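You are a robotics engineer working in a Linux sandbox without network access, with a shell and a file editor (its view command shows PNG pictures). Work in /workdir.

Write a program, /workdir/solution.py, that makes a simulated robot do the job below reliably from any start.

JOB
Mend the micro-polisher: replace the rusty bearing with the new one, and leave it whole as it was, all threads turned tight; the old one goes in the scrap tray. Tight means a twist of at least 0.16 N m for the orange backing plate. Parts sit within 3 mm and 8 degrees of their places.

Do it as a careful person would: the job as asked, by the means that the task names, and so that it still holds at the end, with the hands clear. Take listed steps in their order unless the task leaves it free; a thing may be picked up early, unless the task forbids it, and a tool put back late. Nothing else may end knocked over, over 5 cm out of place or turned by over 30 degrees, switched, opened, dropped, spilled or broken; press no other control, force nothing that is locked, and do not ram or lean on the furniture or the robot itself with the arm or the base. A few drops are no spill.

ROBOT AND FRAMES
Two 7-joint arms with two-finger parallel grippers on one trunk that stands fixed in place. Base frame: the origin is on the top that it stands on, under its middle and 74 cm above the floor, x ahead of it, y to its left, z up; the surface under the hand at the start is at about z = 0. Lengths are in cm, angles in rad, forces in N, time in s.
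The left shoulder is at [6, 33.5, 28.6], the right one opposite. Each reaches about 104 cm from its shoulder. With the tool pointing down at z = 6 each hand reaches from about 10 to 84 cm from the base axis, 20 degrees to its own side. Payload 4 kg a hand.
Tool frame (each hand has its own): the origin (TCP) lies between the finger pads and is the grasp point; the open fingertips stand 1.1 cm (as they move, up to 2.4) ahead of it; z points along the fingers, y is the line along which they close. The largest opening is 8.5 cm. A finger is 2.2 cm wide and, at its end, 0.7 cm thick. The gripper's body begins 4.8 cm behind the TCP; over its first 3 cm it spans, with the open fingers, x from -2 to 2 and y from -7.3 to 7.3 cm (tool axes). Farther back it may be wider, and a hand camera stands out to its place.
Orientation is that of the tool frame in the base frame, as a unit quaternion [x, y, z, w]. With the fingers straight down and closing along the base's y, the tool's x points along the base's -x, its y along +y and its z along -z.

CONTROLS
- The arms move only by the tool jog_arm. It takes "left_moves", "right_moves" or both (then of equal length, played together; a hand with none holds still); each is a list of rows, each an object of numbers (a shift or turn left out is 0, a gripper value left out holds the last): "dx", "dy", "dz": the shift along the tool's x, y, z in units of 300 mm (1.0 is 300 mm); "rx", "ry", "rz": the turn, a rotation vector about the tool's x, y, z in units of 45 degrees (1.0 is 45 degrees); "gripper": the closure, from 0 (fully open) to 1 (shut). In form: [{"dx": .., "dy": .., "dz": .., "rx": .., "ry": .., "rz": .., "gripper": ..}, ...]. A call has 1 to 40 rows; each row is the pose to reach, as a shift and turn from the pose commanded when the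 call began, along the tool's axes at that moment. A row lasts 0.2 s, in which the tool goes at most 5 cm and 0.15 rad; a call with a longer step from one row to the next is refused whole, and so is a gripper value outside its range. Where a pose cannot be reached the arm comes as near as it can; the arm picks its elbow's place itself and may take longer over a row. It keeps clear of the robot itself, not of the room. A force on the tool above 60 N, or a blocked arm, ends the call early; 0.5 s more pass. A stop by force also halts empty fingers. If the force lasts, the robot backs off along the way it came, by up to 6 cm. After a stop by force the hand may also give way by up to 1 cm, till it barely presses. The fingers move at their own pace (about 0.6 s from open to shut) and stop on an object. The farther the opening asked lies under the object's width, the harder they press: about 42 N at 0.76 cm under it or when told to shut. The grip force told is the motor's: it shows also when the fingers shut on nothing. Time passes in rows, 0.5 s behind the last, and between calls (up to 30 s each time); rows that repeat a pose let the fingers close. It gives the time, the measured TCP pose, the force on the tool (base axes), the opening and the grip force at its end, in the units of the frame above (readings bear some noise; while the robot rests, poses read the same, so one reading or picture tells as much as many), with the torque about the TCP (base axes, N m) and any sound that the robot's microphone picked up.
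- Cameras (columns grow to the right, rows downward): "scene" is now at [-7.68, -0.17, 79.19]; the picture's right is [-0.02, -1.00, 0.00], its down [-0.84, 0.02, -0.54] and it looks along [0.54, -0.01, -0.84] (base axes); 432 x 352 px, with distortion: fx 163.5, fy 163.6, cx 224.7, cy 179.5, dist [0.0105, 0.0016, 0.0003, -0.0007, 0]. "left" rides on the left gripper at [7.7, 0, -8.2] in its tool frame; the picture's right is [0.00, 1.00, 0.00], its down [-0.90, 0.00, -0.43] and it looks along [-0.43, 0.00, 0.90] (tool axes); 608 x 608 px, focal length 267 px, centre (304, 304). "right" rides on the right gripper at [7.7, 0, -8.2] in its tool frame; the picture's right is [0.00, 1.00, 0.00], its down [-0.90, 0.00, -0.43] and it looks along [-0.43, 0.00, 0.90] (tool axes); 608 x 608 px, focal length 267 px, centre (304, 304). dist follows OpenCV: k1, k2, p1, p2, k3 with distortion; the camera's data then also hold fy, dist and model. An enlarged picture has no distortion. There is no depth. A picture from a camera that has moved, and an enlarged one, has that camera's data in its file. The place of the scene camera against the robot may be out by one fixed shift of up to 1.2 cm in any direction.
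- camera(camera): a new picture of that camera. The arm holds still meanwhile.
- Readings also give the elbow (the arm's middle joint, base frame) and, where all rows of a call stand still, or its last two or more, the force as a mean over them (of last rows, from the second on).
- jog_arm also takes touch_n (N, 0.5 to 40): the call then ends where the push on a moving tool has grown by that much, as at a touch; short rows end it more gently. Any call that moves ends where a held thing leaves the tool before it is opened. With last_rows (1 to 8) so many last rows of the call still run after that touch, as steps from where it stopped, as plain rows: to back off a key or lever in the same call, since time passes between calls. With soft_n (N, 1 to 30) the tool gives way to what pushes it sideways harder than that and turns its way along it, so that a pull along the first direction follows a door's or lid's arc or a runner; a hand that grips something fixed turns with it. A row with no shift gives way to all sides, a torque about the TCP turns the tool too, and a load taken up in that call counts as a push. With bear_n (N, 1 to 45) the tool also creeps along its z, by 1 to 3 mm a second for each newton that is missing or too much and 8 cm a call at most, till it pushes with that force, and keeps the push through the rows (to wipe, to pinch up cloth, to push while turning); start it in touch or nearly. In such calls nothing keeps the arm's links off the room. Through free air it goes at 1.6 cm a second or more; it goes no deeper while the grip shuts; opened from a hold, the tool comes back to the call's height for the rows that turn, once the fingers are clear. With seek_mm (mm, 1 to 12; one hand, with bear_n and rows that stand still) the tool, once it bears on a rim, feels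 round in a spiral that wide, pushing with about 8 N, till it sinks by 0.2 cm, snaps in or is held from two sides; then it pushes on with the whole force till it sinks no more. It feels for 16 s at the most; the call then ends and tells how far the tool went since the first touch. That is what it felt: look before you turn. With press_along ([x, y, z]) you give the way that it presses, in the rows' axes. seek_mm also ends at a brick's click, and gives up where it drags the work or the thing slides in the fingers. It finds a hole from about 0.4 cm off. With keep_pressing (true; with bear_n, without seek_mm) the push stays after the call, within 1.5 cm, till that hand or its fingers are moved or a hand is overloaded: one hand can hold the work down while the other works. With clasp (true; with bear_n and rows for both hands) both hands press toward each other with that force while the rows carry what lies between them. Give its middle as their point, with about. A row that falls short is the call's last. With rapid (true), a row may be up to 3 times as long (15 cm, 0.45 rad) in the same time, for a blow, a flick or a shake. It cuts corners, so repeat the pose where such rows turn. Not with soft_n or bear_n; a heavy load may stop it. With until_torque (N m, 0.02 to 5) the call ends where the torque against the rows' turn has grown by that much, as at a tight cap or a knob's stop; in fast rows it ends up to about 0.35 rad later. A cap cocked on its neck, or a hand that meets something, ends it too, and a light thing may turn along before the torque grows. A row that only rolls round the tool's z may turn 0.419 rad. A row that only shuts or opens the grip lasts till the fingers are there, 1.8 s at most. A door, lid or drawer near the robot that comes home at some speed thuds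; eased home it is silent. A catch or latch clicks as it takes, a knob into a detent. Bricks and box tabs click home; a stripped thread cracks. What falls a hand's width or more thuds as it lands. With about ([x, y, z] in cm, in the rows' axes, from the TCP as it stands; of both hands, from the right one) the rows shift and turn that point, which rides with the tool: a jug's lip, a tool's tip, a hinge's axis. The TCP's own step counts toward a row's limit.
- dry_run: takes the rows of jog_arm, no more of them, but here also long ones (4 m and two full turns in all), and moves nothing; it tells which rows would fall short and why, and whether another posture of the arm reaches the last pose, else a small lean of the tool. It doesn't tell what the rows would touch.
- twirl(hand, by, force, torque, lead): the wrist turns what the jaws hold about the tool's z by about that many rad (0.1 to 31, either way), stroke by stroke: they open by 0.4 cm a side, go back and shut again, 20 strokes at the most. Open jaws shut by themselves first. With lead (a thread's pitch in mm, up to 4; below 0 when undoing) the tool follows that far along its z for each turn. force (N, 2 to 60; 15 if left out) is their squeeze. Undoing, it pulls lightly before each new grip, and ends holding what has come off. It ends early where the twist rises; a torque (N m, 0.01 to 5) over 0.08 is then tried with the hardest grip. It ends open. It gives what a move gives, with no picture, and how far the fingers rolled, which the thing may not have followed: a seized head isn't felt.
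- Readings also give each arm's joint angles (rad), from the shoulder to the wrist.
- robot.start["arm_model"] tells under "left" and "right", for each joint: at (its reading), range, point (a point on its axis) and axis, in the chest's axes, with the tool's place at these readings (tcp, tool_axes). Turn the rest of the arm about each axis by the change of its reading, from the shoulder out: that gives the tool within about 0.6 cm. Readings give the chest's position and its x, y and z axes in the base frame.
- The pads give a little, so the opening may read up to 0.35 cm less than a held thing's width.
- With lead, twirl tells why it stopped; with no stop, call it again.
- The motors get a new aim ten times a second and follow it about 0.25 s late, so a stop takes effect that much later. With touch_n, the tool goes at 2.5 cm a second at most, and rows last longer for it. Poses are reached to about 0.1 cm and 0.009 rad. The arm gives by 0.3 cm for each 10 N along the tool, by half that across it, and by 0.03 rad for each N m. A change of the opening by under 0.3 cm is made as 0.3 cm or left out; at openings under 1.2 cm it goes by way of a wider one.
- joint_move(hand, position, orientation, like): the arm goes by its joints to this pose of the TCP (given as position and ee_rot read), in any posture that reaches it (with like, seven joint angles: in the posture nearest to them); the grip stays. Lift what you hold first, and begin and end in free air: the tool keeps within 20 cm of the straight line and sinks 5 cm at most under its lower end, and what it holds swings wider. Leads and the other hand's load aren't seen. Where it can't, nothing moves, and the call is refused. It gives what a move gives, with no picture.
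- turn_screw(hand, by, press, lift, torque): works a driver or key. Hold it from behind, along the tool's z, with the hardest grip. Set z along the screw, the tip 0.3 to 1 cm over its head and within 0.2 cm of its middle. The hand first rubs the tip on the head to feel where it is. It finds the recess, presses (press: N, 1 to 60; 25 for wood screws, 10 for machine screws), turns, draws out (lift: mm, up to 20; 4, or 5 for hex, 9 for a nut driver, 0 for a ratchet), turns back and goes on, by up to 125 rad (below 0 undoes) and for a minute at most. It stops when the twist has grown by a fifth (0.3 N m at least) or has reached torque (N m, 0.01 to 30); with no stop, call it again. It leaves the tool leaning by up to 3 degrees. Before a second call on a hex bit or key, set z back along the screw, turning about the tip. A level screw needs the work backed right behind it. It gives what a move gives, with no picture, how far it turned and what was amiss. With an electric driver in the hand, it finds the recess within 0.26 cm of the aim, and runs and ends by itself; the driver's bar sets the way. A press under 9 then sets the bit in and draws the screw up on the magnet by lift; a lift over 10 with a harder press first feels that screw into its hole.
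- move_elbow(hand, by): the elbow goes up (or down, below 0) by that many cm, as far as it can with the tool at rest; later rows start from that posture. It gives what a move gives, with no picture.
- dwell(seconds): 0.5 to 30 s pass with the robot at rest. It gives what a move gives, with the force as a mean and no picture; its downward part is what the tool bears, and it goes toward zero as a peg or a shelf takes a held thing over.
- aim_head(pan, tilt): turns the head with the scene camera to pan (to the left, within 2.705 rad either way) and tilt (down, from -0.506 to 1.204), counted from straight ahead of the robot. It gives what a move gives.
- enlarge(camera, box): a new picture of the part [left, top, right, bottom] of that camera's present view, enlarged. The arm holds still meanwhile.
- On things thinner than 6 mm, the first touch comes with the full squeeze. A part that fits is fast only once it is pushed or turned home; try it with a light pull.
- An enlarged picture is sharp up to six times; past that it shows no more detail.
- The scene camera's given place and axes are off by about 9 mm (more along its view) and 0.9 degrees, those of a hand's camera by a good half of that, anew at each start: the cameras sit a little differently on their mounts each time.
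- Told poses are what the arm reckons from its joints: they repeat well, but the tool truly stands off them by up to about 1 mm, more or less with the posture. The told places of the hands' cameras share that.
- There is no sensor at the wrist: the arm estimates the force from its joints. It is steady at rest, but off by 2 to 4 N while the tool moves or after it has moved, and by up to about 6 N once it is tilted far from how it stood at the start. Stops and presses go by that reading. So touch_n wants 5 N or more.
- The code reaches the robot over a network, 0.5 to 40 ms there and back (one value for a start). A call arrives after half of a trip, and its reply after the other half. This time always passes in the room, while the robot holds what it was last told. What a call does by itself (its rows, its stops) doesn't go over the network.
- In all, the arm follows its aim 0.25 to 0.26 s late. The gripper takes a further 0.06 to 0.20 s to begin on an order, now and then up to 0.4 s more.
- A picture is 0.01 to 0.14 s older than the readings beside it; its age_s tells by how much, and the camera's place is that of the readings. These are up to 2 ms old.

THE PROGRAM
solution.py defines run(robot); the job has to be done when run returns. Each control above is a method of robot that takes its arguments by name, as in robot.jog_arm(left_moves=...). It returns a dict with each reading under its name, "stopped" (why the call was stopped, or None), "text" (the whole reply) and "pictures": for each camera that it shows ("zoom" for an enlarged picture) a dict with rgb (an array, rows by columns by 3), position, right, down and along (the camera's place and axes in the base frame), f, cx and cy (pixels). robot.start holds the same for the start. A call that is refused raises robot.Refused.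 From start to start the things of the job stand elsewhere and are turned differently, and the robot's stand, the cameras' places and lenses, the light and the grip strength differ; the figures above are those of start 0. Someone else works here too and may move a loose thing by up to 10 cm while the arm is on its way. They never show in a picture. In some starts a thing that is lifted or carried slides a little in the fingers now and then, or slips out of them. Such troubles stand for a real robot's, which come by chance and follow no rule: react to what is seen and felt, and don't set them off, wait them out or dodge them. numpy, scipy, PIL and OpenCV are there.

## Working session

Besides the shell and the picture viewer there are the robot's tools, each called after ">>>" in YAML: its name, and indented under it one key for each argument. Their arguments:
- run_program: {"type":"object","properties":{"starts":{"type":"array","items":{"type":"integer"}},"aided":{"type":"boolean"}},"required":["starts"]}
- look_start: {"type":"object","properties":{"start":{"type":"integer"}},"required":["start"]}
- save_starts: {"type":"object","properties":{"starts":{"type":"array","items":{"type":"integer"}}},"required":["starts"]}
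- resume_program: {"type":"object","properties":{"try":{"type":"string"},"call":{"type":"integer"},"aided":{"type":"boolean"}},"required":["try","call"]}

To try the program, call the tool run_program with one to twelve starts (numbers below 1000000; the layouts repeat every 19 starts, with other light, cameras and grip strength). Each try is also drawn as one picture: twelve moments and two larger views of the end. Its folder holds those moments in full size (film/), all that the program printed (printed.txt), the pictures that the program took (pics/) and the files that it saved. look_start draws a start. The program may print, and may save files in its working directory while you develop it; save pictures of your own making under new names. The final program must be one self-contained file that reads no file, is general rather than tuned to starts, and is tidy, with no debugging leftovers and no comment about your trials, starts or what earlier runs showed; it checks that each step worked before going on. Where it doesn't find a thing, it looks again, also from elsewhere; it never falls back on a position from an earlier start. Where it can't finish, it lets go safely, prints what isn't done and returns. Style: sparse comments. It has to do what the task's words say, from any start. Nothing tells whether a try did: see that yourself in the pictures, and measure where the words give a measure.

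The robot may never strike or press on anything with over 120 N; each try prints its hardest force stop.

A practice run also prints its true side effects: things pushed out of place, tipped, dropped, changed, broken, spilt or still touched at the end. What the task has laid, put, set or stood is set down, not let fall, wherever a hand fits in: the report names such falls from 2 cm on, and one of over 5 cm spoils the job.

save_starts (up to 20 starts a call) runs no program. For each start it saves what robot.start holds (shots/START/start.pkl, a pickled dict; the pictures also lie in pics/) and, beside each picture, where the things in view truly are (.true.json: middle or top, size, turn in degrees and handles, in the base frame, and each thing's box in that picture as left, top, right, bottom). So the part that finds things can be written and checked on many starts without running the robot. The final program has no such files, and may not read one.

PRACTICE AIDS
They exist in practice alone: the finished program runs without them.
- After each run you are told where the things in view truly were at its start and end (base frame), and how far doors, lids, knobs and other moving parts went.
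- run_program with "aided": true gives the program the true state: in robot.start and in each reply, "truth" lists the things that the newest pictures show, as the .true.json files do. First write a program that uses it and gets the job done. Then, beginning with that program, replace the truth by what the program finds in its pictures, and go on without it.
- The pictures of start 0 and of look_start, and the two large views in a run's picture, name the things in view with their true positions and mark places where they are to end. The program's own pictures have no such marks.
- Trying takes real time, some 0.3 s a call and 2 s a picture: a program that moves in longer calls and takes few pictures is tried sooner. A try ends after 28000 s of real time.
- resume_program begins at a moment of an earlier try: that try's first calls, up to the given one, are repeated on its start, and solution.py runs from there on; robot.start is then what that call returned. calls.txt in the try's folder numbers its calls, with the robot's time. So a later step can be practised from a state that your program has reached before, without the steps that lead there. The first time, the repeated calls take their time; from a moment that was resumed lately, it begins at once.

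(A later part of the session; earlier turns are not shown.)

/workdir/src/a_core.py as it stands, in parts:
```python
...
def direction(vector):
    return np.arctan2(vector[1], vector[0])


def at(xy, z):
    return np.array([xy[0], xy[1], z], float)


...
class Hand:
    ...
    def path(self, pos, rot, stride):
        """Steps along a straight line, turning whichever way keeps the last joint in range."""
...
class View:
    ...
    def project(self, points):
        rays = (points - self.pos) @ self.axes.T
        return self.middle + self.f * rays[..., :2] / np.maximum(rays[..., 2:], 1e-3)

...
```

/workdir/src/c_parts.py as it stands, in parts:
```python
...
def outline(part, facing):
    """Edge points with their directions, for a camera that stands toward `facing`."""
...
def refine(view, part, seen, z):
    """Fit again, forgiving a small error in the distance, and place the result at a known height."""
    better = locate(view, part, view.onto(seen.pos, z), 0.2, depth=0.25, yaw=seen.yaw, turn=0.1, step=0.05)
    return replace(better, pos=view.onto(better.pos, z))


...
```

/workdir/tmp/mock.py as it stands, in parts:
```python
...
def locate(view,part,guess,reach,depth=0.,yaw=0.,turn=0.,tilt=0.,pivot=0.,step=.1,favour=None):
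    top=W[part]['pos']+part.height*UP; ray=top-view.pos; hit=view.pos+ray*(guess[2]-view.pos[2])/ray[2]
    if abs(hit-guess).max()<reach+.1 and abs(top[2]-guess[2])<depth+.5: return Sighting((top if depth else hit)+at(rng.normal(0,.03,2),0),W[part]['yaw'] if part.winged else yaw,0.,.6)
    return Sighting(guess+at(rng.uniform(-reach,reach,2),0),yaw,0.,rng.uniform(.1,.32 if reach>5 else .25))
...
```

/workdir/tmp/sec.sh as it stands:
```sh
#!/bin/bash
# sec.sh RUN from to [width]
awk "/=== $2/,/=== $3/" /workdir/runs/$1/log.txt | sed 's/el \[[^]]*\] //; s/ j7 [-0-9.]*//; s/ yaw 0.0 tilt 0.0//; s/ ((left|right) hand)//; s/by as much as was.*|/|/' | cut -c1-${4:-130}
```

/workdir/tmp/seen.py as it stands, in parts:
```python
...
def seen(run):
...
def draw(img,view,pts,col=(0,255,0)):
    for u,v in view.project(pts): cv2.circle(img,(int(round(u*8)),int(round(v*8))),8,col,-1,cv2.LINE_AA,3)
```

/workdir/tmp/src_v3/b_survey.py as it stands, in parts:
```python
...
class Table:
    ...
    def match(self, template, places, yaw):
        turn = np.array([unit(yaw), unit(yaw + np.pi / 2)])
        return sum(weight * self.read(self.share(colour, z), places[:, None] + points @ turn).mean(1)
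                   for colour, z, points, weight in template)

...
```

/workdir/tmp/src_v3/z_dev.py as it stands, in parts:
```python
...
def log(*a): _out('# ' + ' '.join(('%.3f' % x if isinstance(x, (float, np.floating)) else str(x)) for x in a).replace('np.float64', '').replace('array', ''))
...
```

View /workdir/tmp/a.png

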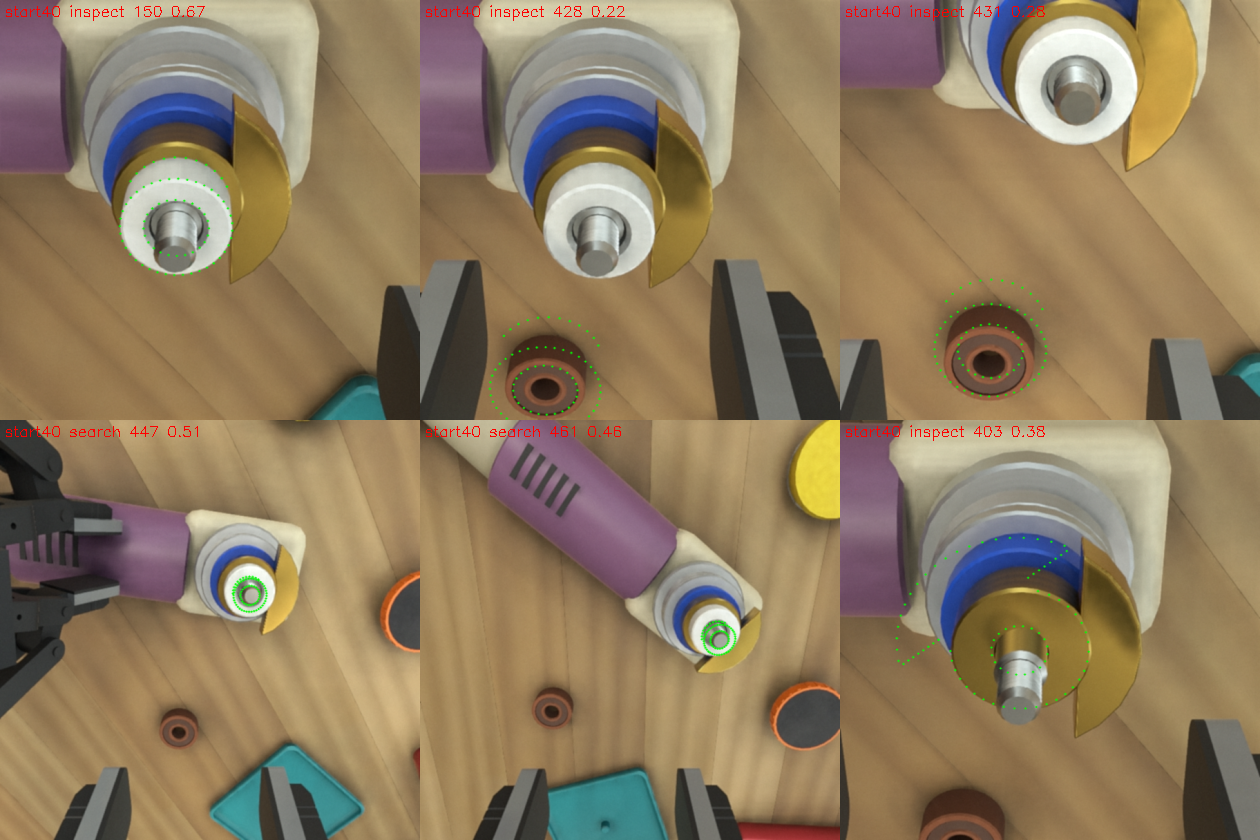

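```bash
cd /workdir && python - <<'EOF'
import re,glob,collections,numpy as np
S=collections.defaultdict(list)
for f in sorted(glob.glob('runs/02[6-8]*/log.txt')):
    for l in open(f):
        m=re.match(r'# (inspect|sight|held|askew) \d+ ([a-z ]+) \[.* sc ([-0-9.]+)',l) or re.match(r'# (mark) ([a-z ]+) \[.* sc ([-0-9.]+)',l)
        if m: S[m.group(1),m.group(2)].append(float(m.group(3)))
for k in sorted(S): print(k,len(S[k]),sorted(S[k])[:12],max(S[k]))
EOF
for s in 40 44 42 45; do tmp/sec.sh 028_start$s "take off the rusty" "fit the new" 120 | grep -v "route\|mark" | sed -n '8,26p'; echo; done
```

```text
('askew', 'spacer') 6 [0.2, 0.25, 0.27, 0.28, 0.29, 0.31] 0.31
('held', 'backing plate') 8 [0.61, 0.63, 0.63, 0.64, 0.65, 0.66, 0.67, 0.71] 0.71
('held', 'bearing cover') 9 [0.48, 0.57, 0.59, 0.61, 0.61, 0.62, 0.63, 0.63, 0.65] 0.65
('held', 'counterweight') 9 [0.54, 0.55, 0.56, 0.58, 0.59, 0.6, 0.63, 0.64, 0.68] 0.68
('held', 'dust seal') 9 [0.51, 0.54, 0.54, 0.57, 0.58, 0.58, 0.59, 0.6, 0.62] 0.62
('held', 'foam pad') 10 [0.25, 0.26, 0.29, 0.3, 0.31, 0.31, 0.31, 0.32, 0.33, 0.35] 0.35
('held', 'new bearing') 10 [0.43, 0.54, 0.56, 0.56, 0.57, 0.57, 0.58, 0.61, 0.61, 0.65] 0.65
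('held', 'spacer') 9 [0.32, 0.37, 0.38, 0.39, 0.39, 0.39, 0.4, 0.4, 0.41] 0.41
('inspect', 'backing plate') 20 [0.43, 0.43, 0.64, 0.64, 0.66, 0.66, 0.67, 0.68, 0.68, 0.68, 0.69, 0.69] 0.73
('inspect', 'bearing cover') 21 [0.39, 0.39, 0.4, 0.42, 0.43, 0.43, 0.43, 0.44, 0.44, 0.46, 0.46, 0.47] 0.53
('inspect', 'counterweight') 21 [0.38, 0.38, 0.39, 0.42, 0.42, 0.44, 0.44, 0.45, 0.46, 0.46, 0.46, 0.46] 0.61
('inspect', 'dust seal') 30 [0.35, 0.44, 0.44, 0.45, 0.47, 0.47, 0.47, 0.48, 0.48, 0.48, 0.48, 0.48] 0.57
('inspect', 'foam pad') 52 [0.25, 0.26, 0.3, 0.3, 0.3, 0.31, 0.32, 0.33, 0.36, 0.36, 0.36, 0.38] 0.61
('inspect', 'new bearing') 20 [0.37, 0.46, 0.48, 0.5, 0.53, 0.54, 0.55, 0.55, 0.56, 0.56, 0.56, 0.57] 0.63
('inspect', 'rusty bearing') 24 [0.26, 0.26, 0.27, 0.27, 0.27, 0.28, 0.28, 0.29, 0.29, 0.34, 0.48, 0.52] 0.56
('inspect', 'spacer') 26 [0.17, 0.18, 0.22, 0.24, 0.26, 0.28, 0.61, 0.64, 0.64, 0.64, 0.65, 0.66] 0.7
('mark', 'backing plate') 30 [0.42, 0.43, 0.48, 0.49, 0.49, 0.66, 0.67, 0.67, 0.67, 0.67, 0.67, 0.68] 0.73
('mark', 'foam pad') 26 [0.29, 0.31, 0.39, 0.47, 0.49, 0.5, 0.5, 0.5, 0.5, 0.51, 0.51, 0.51] 0.61
('mark', 'spindle') 199 [0.21, 0.28, 0.3, 0.32, 0.34, 0.38, 0.38, 0.38, 0.39, 0.43, 0.45, 0.46] 0.78
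('sight', 'backing plate') 8 [0.52, 0.68, 0.7, 0.73, 0.74, 0.74, 0.74, 0.75] 0.75
('sight', 'bearing cover') 12 [0.05, 0.07, 0.58, 0.63, 0.69, 0.69, 0.7, 0.73, 0.74, 0.74, 0.74, 0.76] 0.76
('sight', 'counterweight') 9 [0.53, 0.57, 0.59, 0.59, 0.65, 0.67, 0.68, 0.69, 0.78] 0.78
('sight', 'dust seal') 9 [0.65, 0.65, 0.7, 0.7, 0.7, 0.71, 0.72, 0.73, 0.74] 0.74
('sight', 'foam pad') 10 [0.41, 0.43, 0.47, 0.61, 0.61, 0.63, 0.63, 0.64, 0.64, 0.66] 0.66
('sight', 'new bearing') 12 [0.55, 0.6, 0.6, 0.63, 0.63, 0.63, 0.64, 0.64, 0.65, 0.66, 0.66, 0.67] 0.67
('sight', 'rusty bearing') 17 [0.06, 0.07, 0.1, 0.18, 0.5, 0.5, 0.52, 0.52, 0.53, 0.54, 0.55, 0.56] 0.59
('sight', 'spacer') 10 [0.57, 0.65, 0.65, 0.66, 0.67, 0.67, 0.67, 0.69, 0.7, 0.71] 0.71
 244 r 435 n4 -> [28.92 -1.04 20.04] h-0.65 F[0.4 2.7 1.4] T-0.02 op 5.88/0  | z7.22 F38
 245 r 436 n3 -> [38.76  0.24 19.96] h-0.65 F[-1.2  1.3  1.6] T0.09 op 5.88/0  | z7.22 F38
 246 r 437 n2 -> [38.7   0.22 15.1 ] h-0.65 F[0.7 1.6 1.8] T0.04 op 5.88/0  | z7.22 F38
 247 r 437 n1 -> [38.68  0.21 15.08] h-0.65 F[0.1 1.4 1.4] T0.07 op 5.88/0  | z7.22 F38
# inspect 248 rusty bearing [38.72  0.21  7.04] yaw -128.9 tilt 0.0 sc 0.52 
 249 r 440 grip 4.6 -> [38.68  0.22 15.11] h-0.65 F[0.1 1.3 1.5] T0.06 op 4.59/0  | z7.22 F38
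 250 r 441 n1 -> [38.72  0.15 16.06] h-0.65 F[-0.5  2.6 -0.5] T0.11 op 4.59/0  | z7.22 F38
 251 r 444 n15 touch=9 -> [38.67  0.23  8.73] h-0.65 F[-0.3  1.5  2.4] T0.29 op 4.59/0  | z7.22 F38
 252 r 445 n1 -> [38.7   0.26  8.58] h-0.65 F[1.4 1.1 1.5] T0.24 op 4.59/0  | z7.22 F38
 253 r 446 grip 0.0 -> [38.7   0.27  8.58] h-0.65 F[1.7 1.9 1.1] T0.19 op 2.99/42  | z7.22 F37
 254 l 447 n3 -> [43.73  6.88  7.22] h0.90 F[-2.5  2.7 37.2] T0.31 op 2.96/25 
 255 r 451 n18 -> [38.65  0.24  9.3 ] h-0.66 F[  0.6  -0.8 -12.7] T-0.03 op 2.99/42  | z7.22 F38
 256 r 455 n18 -> [38.69  0.22 10.13] h-0.65 F[  1.1   2.3 -10.8] T-0.08 op 2.99/42  | z7.22 F38
 257 r 458 grip 4.3 -> [38.69  0.23 10.16] h-0.65 F[ 0.8  1.1 -0.9] T-0.08 op 4.28/0  | z7.22 F38
 258 r 458 n1 -> [38.79  0.2  10.08] h-0.65 F[ 0.4  0.1 -0.1] T0.15 op 4.28/0  | z7.22 F38
 259 r 459 n1 -> [38.7   0.27  9.64] h-0.65 F[-0.1  0.8  1.6] T0.18 op 4.28/0  | z7.22 F38
 260 r 461 grip 0.0 -> [38.69  0.24  9.65] h-0.65 F[-0.3  1.2  1.3] T0.16 op 2.99/42  | z7.22 F38
 261 r 465 n18 -> [38.68  0.2  10.36] h-0.65 F[  0.9   2.3 -11.3] T-0.08 op 2.99/42  | z7.22 F38
 262 r 469 n18 -> [38.67  0.23 11.31] h-0.65 F[ -0.5   1.3 -10.2] T0.03 op 2.99/41  | z7.22 F38

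 243 l 419 n2 -> [43.04 -0.35 20.11] h-0.89 F[0.8 1.9 0.1] T-0.20 op 5.90/0  | z7.42 F41
 244 l 420 n2 -> [43.19 -0.47 15.06] h-0.89 F[ 0.1  0.5 -0.3] T-0.13 op 5.90/0  | z7.42 F40
 245 l 421 n1 -> [43.15 -0.45 15.1 ] h-0.89 F[ 0.7  0.7 -0.1] T-0.15 op 5.90/0  | z7.42 F41
# inspect 246 rusty bearing [43.14 -0.39  7.04] yaw 10.4 tilt 0.0 sc 0.53 
 247 l 424 grip 4.6 -> [43.15 -0.45 15.13] h-0.89 F[ 0.8  0.7 -0.2] T-0.14 op 4.61/0  | z7.42 F41
 248 l 424 n1 -> [43.09 -0.4  16.13] h-0.89 F[-0.3  1.2  0.7] T-0.27 op 4.61/0  | z7.42 F40
 249 l 428 n15 touch=9 -> [43.13 -0.36  8.66] h-0.89 F[-0.2  2.2  0.8] T-0.06 op 4.61/0  | z7.42 F40
 250 l 429 n1 -> [43.14 -0.37  8.58] h-0.89 F[-0.4  1.8 -0.2] T-0.08 op 4.61/0  | z7.42 F40
 251 l 430 grip 0.0 -> [43.19 -0.32  8.59] h-0.89 F[0.  4.  2.3] T0.02 op 2.99/35  | z7.42 F40
 252 r 431 n3 -> [34.8  -1.9   7.42] h-3.01 F[-3.3 -2.2 39.9] T-0.11 op 2.56/20 
 253 l 435 n18 -> [43.15 -0.32  9.2 ] h-0.89 F[  3.    1.3 -14.8] T-0.34 op 2.99/35  | z7.42 F39
 254 l 439 n18 -> [43.15 -0.33  9.97] h-0.89 F[  2.3  -0.2 -12. ] T-0.39 op 2.99/35  | z7.42 F40
 255 l 442 grip 4.3 -> [43.15 -0.33 10.  ] h-0.89 F[ 1.1  1.3 -1.9] T-0.27 op 4.28/0  | z7.42 F40
 256 l 442 n1 -> [43.14 -0.43 10.  ] h-0.89 F[ 1.2  1.5 -0.5] T-0.21 op 4.28/0  | z7.42 F40
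 257 l 443 n1 -> [43.16 -0.35  9.47] h-0.89 F[0.1 2.5 0.1] T-0.22 op 4.28/0  | z7.42 F40
 258 l 445 grip 0.0 -> [43.17 -0.34  9.5 ] h-0.89 F[0.8 2.6 0. ] T-0.14 op 2.99/35  | z7.42 F40
 259 l 449 n18 -> [43.22 -0.4  10.28] h-0.89 F[ 0.7  0.4 -9.5] T-0.37 op 2.95/34  | z7.42 F40
 260 l 453 n18 -> [43.17 -0.36 11.18] h-0.89 F[  2.2   1.2 -13.3] T-0.46 op 2.92/35  | z7.42 F41
 261 l 457 n18 -> [43.17 -0.34 11.97] h-0.89 F[  1.8   1.5 -11.9] T-0.30 op 2.92/35  | z7.42 F41

 246 l 430 n5 -> [ 33.25 -12.2    7.22] h2.58 F[-0.9  4.8 41.1] T-0.03 op 3.01/25 
 247 r 432 n4 -> [ 60.   -20.07  20.06] h0.46 F[-1.4  0.2 -1.6] T-0.06 op 5.89/0  | z7.22 F41
 248 r 433 n6 -> [ 39.98 -16.76  19.98] h0.46 F[-0.3  0.  -0.9] T-0.06 op 5.89/0  | z7.22 F41
 249 r 435 n2 -> [ 40.2  -16.81  15.21] h0.46 F[-0.3  1.1 -0.8] T-0.07 op 5.89/0  | z7.22 F41
 250 r 436 n1 -> [ 39.97 -16.67  15.04] h0.46 F[-0.2  0.7 -0.5] T-0.05 op 5.89/0  | z7.22 F41
 251 r 437 n1 -> [ 39.99 -16.69  15.05] h0.46 F[-0.1  0.8 -0.4] T-0.05 op 5.89/0  | z7.22 F41
# inspect 252 rusty bearing [ 40.05 -16.76   7.02] yaw -33.8 tilt 0.0 sc 0.53 
 253 r 439 grip 4.6 -> [ 39.99 -16.68  15.07] h0.47 F[ 0.1  1.  -0.5] T-0.04 op 4.61/0  | z7.22 F41
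 254 r 440 n1 -> [ 40.05 -16.82  16.13] h0.47 F[ 0.3  1.2 -1.1] T-0.13 op 4.61/0  | z7.22 F41
 255 r 443 n15 touch=9 -> [ 40.05 -16.75   8.62] h0.47 F[-1.3  0.1 -0.9] T-0.07 op 4.61/0  | z7.22 F41
 256 r 444 n1 -> [ 40.03 -16.73   8.56] h0.47 F[-0.8  0.1 -0.9] T-0.08 op 4.61/0  | z7.22 F41
 257 r 445 grip 0.0 -> [ 40.05 -16.77   8.51] h0.47 F[-0.1 -1.8 -0.9] T-0.08 op 3.01/44  | z7.22 F41
 258 l 446 n3 -> [ 33.26 -12.21   7.22] h2.58 F[-0.9  4.7 41. ] T-0.02 op 3.01/25 
 259 r 451 n18 -> [ 40.02 -16.75   9.34] h0.46 F[-0.3  0.5 -9.9] T-0.13 op 3.01/44  | z7.22 F41
 260 r 455 n18 -> [ 40.02 -16.76  10.37] h0.46 F[ -0.9   0.7 -10.9] T-0.12 op 3.01/44  | z7.22 F41
 261 r 457 grip 4.3 -> [ 40.02 -16.76  10.39] h0.46 F[-1.1  1.  -0.9] T-0.13 op 4.29/0  | z7.22 F41
 262 r 457 n1 -> [ 40.03 -16.75  10.16] h0.46 F[-1.1  1.2 -0.7] T-0.01 op 4.29/0  | z7.22 F42
 263 r 458 n1 -> [ 40.15 -16.77   9.96] h0.46 F[-0.9  1.2 -0.4] T0.04 op 4.29/0  | z7.22 F41
 264 r 460 grip 0.0 -> [ 40.12 -16.75   9.92] h0.46 F[-1.3  0.7 -1. ] T0.08 op 3.01/44  | z7.22 F41

 248 r 424 n4 -> [ 43.91 -30.    19.98] h0.72 F[-0.6  0.6 -1.3] T0.15 op 5.88/0  | z7.48 F40
 249 r 426 n6 -> [ 37.13 -11.02  19.89] h0.73 F[-0.4 -1.1  0.3] T0.15 op 5.88/0  | z7.48 F40
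 250 r 427 n2 -> [ 37.29 -10.99  15.12] h0.73 F[0.4 1.  0.2] T0.15 op 5.88/0  | z7.48 F40
 251 r 428 n1 -> [ 37.26 -10.99  15.1 ] h0.73 F[-0.3  0.6  0.2] T0.16 op 5.88/0  | z7.48 F40
# inspect 252 rusty bearing [ 37.26 -11.06   7.02] yaw -34.2 tilt 0.0 sc 0.56 
 253 r 430 grip 4.6 -> [ 37.26 -10.98  15.13] h0.73 F[-0.3  0.7  0.3] T0.16 op 4.60/0  | z7.48 F41
 254 r 430 n1 -> [ 37.24 -11.1   16.14] h0.73 F[-0.5  0.4 -1.5] T-0.11 op 4.60/0  | z7.48 F40
 255 r 434 n15 touch=9 -> [ 37.23 -11.06   8.63] h0.73 F[-1.5  0.1  0.5] T0.29 op 4.56/0  | z7.48 F40
 256 r 435 n1 -> [ 37.26 -11.09   8.53] h0.73 F[0.6 0.3 0.9] T0.26 op 4.60/0  | z7.48 F40
 257 r 436 grip 0.0 -> [ 37.26 -11.11   8.54] h0.73 F[ 0.3 -0.1  0.8] T0.17 op 2.88/40  | z7.48 F40
 258 l 437 n3 -> [30.42 -6.41  7.48] h2.62 F[-1.3  4.6 40.5] T-0.06 op 2.48/8 
 259 r 441 n18 -> [ 37.24 -11.07   9.33] h0.72 F[ 0.7  1.  -8.8] T-0.03 op 2.88/39  | z7.48 F40
 260 r 445 n18 -> [ 37.22 -11.11  10.42] h0.72 F[-2.2  0.4 -9.8] T-0.04 op 2.88/40  | z7.48 F40
 261 r 447 grip 4.3 -> [ 37.22 -11.11  10.45] h0.72 F[ 0.8 -0.4 -0.1] T0.05 op 4.32/0  | z7.48 F40
 262 r 448 n1 -> [ 37.24 -11.07  10.25] h0.72 F[-0.5 -0.6  1.4] T0.05 op 4.32/0  | z7.48 F40
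 263 r 449 n1 -> [ 37.24 -11.05   9.94] h0.72 F[-0.1 -0.4  1. ] T0.13 op 4.32/0  | z7.48 F40
 264 r 450 grip 0.0 -> [ 37.28 -11.02   9.98] h0.72 F[ 0.3 -0.1  4.3] T0.13 op 2.88/40  | z7.48 F40
 265 r 454 n18 -> [ 37.26 -11.04  10.73] h0.72 F[-1.   0.3 -8.3] T-0.15 op 2.88/40  | z7.48 F40
 266 r 458 n18 -> [ 37.27 -11.09  11.85] h0.72 F[-0.5  0.8 -9. ] T-0.30 op 2.88/40  | z7.48 F40
```

```bash
cd /workdir && grep -H "foam pad \[" runs/02[78]*/log.txt runs/026_start{24,29,37}/log.txt | grep -v "take\|held" | sed 's/runs.//; s/.log.txt:#//; s/ yaw.*sc/ sc/' | awk '{k=$1; a[k]=a[k]" "$2":"$NF} END{for(k in a)print k a[k]}' | sort;  grep -H "^# cal " runs/02[678]*/log.txt | sed 's/runs.//; s/.log.txt:#//; s/ yaw.*sc/ sc/' | awk '{k=$1; a[k]=a[k]" "$(NF-1)} END{for(k in a)print k a[k]}' | sort; grep -H "inspect.*sc 0.3[0-9]" runs/02[78]*/log.txt | cut -c1-140; cat tmp/seen.py
```

```text
026_start24 mark:0.53 inspect:0.52 mark:0.52 inspect:0.53 sight:0.64 inspect:0.40 inspect:0.52
026_start29 mark:0.52 inspect:0.52 mark:0.49 inspect:0.50 sight:0.61 inspect:0.39 inspect:0.49
026_start37 mark:0.54 inspect:0.53 mark:0.55 inspect:0.55 sight:0.64 inspect:0.43 inspect:0.51
027_start40 mark:0.51 inspect:0.51 mark:0.50 inspect:0.50
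027_start44 mark:0.52 inspect:0.52 mark:0.52 inspect:0.53
027_start47 mark:0.50 inspect:0.51 mark:0.51 inspect:0.52 sight:0.61 inspect:0.52 inspect:0.50
027_start51 mark:0.51 inspect:0.51 mark:0.51 inspect:0.50 sight:0.63 inspect:0.50 inspect:0.53
028_start40 mark:0.50 inspect:0.50 mark:0.50 inspect:0.49
028_start42 mark:0.53 inspect:0.53 mark:0.52 inspect:0.53 sight:0.66 inspect:0.53 inspect:0.54
028_start44 mark:0.61 inspect:0.61 mark:0.61 inspect:0.61
028_start45 mark:0.55 inspect:0.55 mark:0.56 inspect:0.56 sight:0.63 inspect:0.53 inspect:0.55
026_start24 0.64 0.66 0.60 0.58 0.63 0.67 0.64 0.66 0.65 0.65
026_start29 0.62 0.59 0.68 0.63 0.61 0.64 0.65 0.61 0.62 0.60
026_start33 0.61 0.70 0.61 0.57 0.61
026_start37 0.61 0.54 0.69 0.64 0.59 0.64 0.64 0.60 0.57 0.58
027_start40 0.64 0.59 0.68 0.64 0.62
027_start44 0.61 0.64 0.66 0.61 0.64
027_start47 0.62 0.65 0.60 0.51 0.55 0.70 0.64 0.71 0.65 0.65
027_start51 0.62 0.49 0.66 0.62 0.56
028_start40 0.63 0.57 0.69 0.63 0.62
028_start42 0.63 0.67 0.55 0.57 0.61 0.70 0.67 0.67 0.61 0.65
028_start44 0.62 0.64 0.66 0.60 0.64
028_start45 0.66 0.68 0.60 0.61 0.62 0.70 0.68 0.70 0.63 0.69
runs/027_start40/log.txt:# inspect 170 counterweight [38.68  0.3   9.46] yaw -128.6 tilt 0.0 sc 0.38 
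runs/027_start40/log.txt:# inspect 219 bearing cover [38.69  0.22  7.52] yaw -128.6 tilt 0.0 sc 0.39 
runs/027_start47/log.txt:# inspect 354 dust seal [33.33 -7.1   8.64] yaw -41.8 tilt 0.0 sc 0.35 
runs/027_start51/log.txt:# inspect 277 rusty bearing [33.08  6.73 12.19] yaw 142.1 tilt 0.0 sc 0.34 
runs/028_start40/log.txt:# inspect 172 counterweight [38.65  0.3   9.49] yaw -128.9 tilt 0.0 sc 0.39 
runs/028_start40/log.txt:# inspect 222 bearing cover [38.68  0.2   7.5 ] yaw -128.9 tilt 0.0 sc 0.39 
runs/028_start40/log.txt:# inspect 403 counterweight [38.72  0.22  9.57] yaw -129.5 tilt 0.0 sc 0.38 
import sys,pickle,glob,cv2,numpy as np
sys.path.insert(0,'/workdir')
import importlib, solution as S
def seen(run):
    out=[]
    for d in sorted(glob.glob(f'/workdir/runs/{run}*')):
        try: f=open(d+'/seen.pkl','rb')
        except FileNotFoundError: continue
        import json
        metas=[(p,json.load(open(p))) for p in sorted(glob.glob(d+'/pics/*zoom.json'))]
        while True:
            try: r=pickle.load(f)
            except EOFError: break
            pic=r['picture']
            best=min(metas,key=lambda m:np.abs(np.array(m[1]['position'])-pic['position']).sum()+abs(m[1].get('f',0)-pic['f'])/100+abs(m[1].get('cx',0)-pic['cx'])/100+abs(m[1].get('time_s',0)-r.get('t',m[1].get('time_s',0))))
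            r['file']=best[0][:-5]+'.png'; r['run']=d.split('/')[-1]
            pic['rgb']=cv2.imread(r['file'])[...,::-1].copy()
            v=S.View(pic,np.zeros(6)); v.pos,v.axes=r['pos'],r['axes']; r['view']=v
            out.append(r)
    return out
def part(name): return next(p for p in S.STACK+[S.OLD,S.NEW] if p.name==name)
def draw(img,view,pts,col=(0,255,0)):
    for u,v in view.project(pts): cv2.circle(img,(int(round(u*8)),int(round(v*8))),8,col,-1,cv2.LINE_AA,3)
```

```bash
cd /workdir && grep -H -A1 -B3 "mark spindle.*sc 0.[23]" runs/02[678]*/log.txt | grep "mark spindle\|===\|held\|inspect" | sed 's/runs.//; s/.log.txt.#//' | cut -c1-110; for f in runs/02[678]*; do echo $f $(grep "mark spindle" $f/log.txt | awk '{print $NF}'); done
```

```text
026_start29 mark spindle [26.51  8.05 11.6 ] yaw 0.0 tilt 0.0 sc 0.30
026_start29 inspect 172 spacer [25.51  8.36 10.35] yaw -111.5 tilt 0.0 sc 0.65 
027_start40 mark spindle [38.7   0.19 11.6 ] yaw 0.0 tilt 0.0 sc 0.32
027_start40 inspect 268 rusty bearing [38.7   0.17  6.  ] yaw -128.6 tilt 0.0 sc 0.26 
027_start40 mark spindle [38.75  0.2  11.6 ] yaw 0.0 tilt 0.0 sc 0.38
027_start40 inspect 271 rusty bearing [38.75  0.23  6.09] yaw -128.6 tilt 0.0 sc 0.29 
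027_start40 mark spindle [38.43 -0.26 11.6 ] yaw 0.0 tilt 0.0 sc 0.21
027_start40 inspect 276 rusty bearing [38.71  0.18  6.  ] yaw -128.6 tilt 0.0 sc 0.26 
027_start40 mark spindle [38.75  0.2  11.6 ] yaw 0.0 tilt 0.0 sc 0.38
027_start40 inspect 279 rusty bearing [38.76  0.24  6.08] yaw -128.6 tilt 0.0 sc 0.29 
027_start44 mark spindle [43.32  0.47 11.6 ] yaw 0.0 tilt 0.0 sc 0.38
027_start44 inspect 151 spacer [43.01 -0.54 10.2 ] yaw 9.2 tilt 0.0 sc 0.68 
027_start47 mark spindle [33.31 -6.55 11.6 ] yaw 0.0 tilt 0.0 sc 0.28
027_start51 mark spindle [33.14  6.7  11.6 ] yaw 0.0 tilt 0.0 sc 0.39
027_start51 inspect 274 rusty bearing [33.08  6.63  6.25] yaw 142.1 tilt 0.0 sc 0.28 
028_start40 mark spindle [39.17 -0.27 11.6 ] yaw 0.0 tilt 0.0 sc 0.34
runs/026_start24 0.64 0.70 0.73 0.68 0.70 0.63 0.58 0.70 0.58 0.70 0.60 0.74 0.73 0.69 0.70 0.68 0.53 0.50
runs/026_start29 0.30 0.62 0.63 0.58 0.60 0.53 0.61 0.59 0.51 0.57 0.59 0.62 0.65 0.59 0.62 0.63 0.49 0.66
runs/026_start33 0.59 0.72 0.73 0.71 0.72 0.69 0.70 0.70 0.68 0.73 0.74 0.75 0.75 0.78 0.75 0.72 0.64 0.51
runs/026_start37 0.56 0.57 0.60 0.56 0.58 0.55 0.56 0.54 0.57 0.55 0.53 0.55 0.58 0.59 0.59 0.62 0.58 0.64 0.56 0.60
runs/027_start40 0.51 0.50 0.52 0.48 0.50 0.32 0.38 0.21 0.38
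runs/027_start44 0.38 0.62 0.63 0.60 0.60 0.62 0.66 0.63 0.66
runs/027_start47 0.52 0.63 0.64 0.60 0.63 0.51 0.64 0.63 0.48 0.61 0.49 0.66 0.66 0.65 0.62 0.69 0.53 0.28 0.65
runs/027_start51 0.63 0.71 0.71 0.64 0.70 0.39 0.55 0.61 0.67 0.66 0.55 0.66 0.61 0.72 0.71 0.70 0.71 0.65 0.58 0.72
runs/028_start40 0.55 0.52 0.53 0.48 0.49 0.46 0.49 0.50 0.43 0.47 0.57 0.53 0.52 0.34 0.45 0.50 0.58 0.63 0.63 0.63 0.58
runs/028_start42 0.64 0.67 0.69 0.67 0.67 0.72 0.63 0.67 0.61 0.67 0.69 0.69 0.69 0.76 0.67 0.77 0.69 0.78 0.71 0.59 0.54
runs/028_start44 0.65 0.70 0.71 0.68 0.66 0.67 0.68 0.65
runs/028_start45 0.62 0.67 0.70 0.66 0.66 0.62 0.66 0.64 0.55 0.66 0.58 0.69 0.68 0.73 0.67 0.74 0.60 0.58
```

```bash
cd /workdir && cat > tmp/t_tip.py <<'EOF'
import sys; sys.path.insert(0,'tmp')
from seen import *
ims=[]
for run,pn,idx in (('026_start29','spacer',0),('027_start44','spacer',0),('027_start47','spacer',-1),('028_start40','seal',-1),('028_start42','spacer',0),('028_start40','counter',0)):
    r=[r for r in seen(run) if r['tag']=='inspect' and pn in r['part']][idx]; v=r['view']
    g=S.at(r['seen'][0],11.6)
    s=S.refine(v,S.TIP,S.locate(v,S.TIP,g,0.3,step=.07),11.6)
    img=v.rgb[...,::-1].copy(); u,w=v.project(g).astype(int); h=int(1.2*v.f/np.linalg.norm(g-v.pos))
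    raw=img[max(w-h,0):w+h,u-h:u+h].copy()
    draw(img,v,s.pos+S.outline(S.TIP,S.direction(v.pos-g))[:,:3])
    a=np.vstack([cv2.resize(x,(240,240)) for x in (raw,img[max(w-h,0):w+h,u-h:u+h])]); cv2.putText(a,'%s %.2f'%(run[4:],s.score),(4,16),0,.5,(0,0,255),1); ims.append(a)
    print(run,s.pos,g,s.score)
cv2.imwrite('tmp/a.png',np.hstack(ims))
EOF
python tmp/t_tip.py
```

```text
026_start29 [25.62  8.34 11.6 ] [25.51  8.36 11.6 ] 0.561436876162259
027_start44 [43.07 -0.37 11.6 ] [43.01 -0.54 11.6 ] 0.5573980597205948
027_start47 [33.35 -7.1  11.6 ] [33.35 -7.1  11.6 ] 0.534540049857479
028_start40 [38.72  0.19 11.6 ] [38.75  0.21 11.6 ] 0.52104038984013
028_start42 [ 40.03 -16.63  11.6 ] [ 40.03 -16.63  11.6 ] 0.6413186910162666
028_start40 [38.64  0.29 11.6 ] [38.65  0.3  11.6 ] 0.5250311572229327
```

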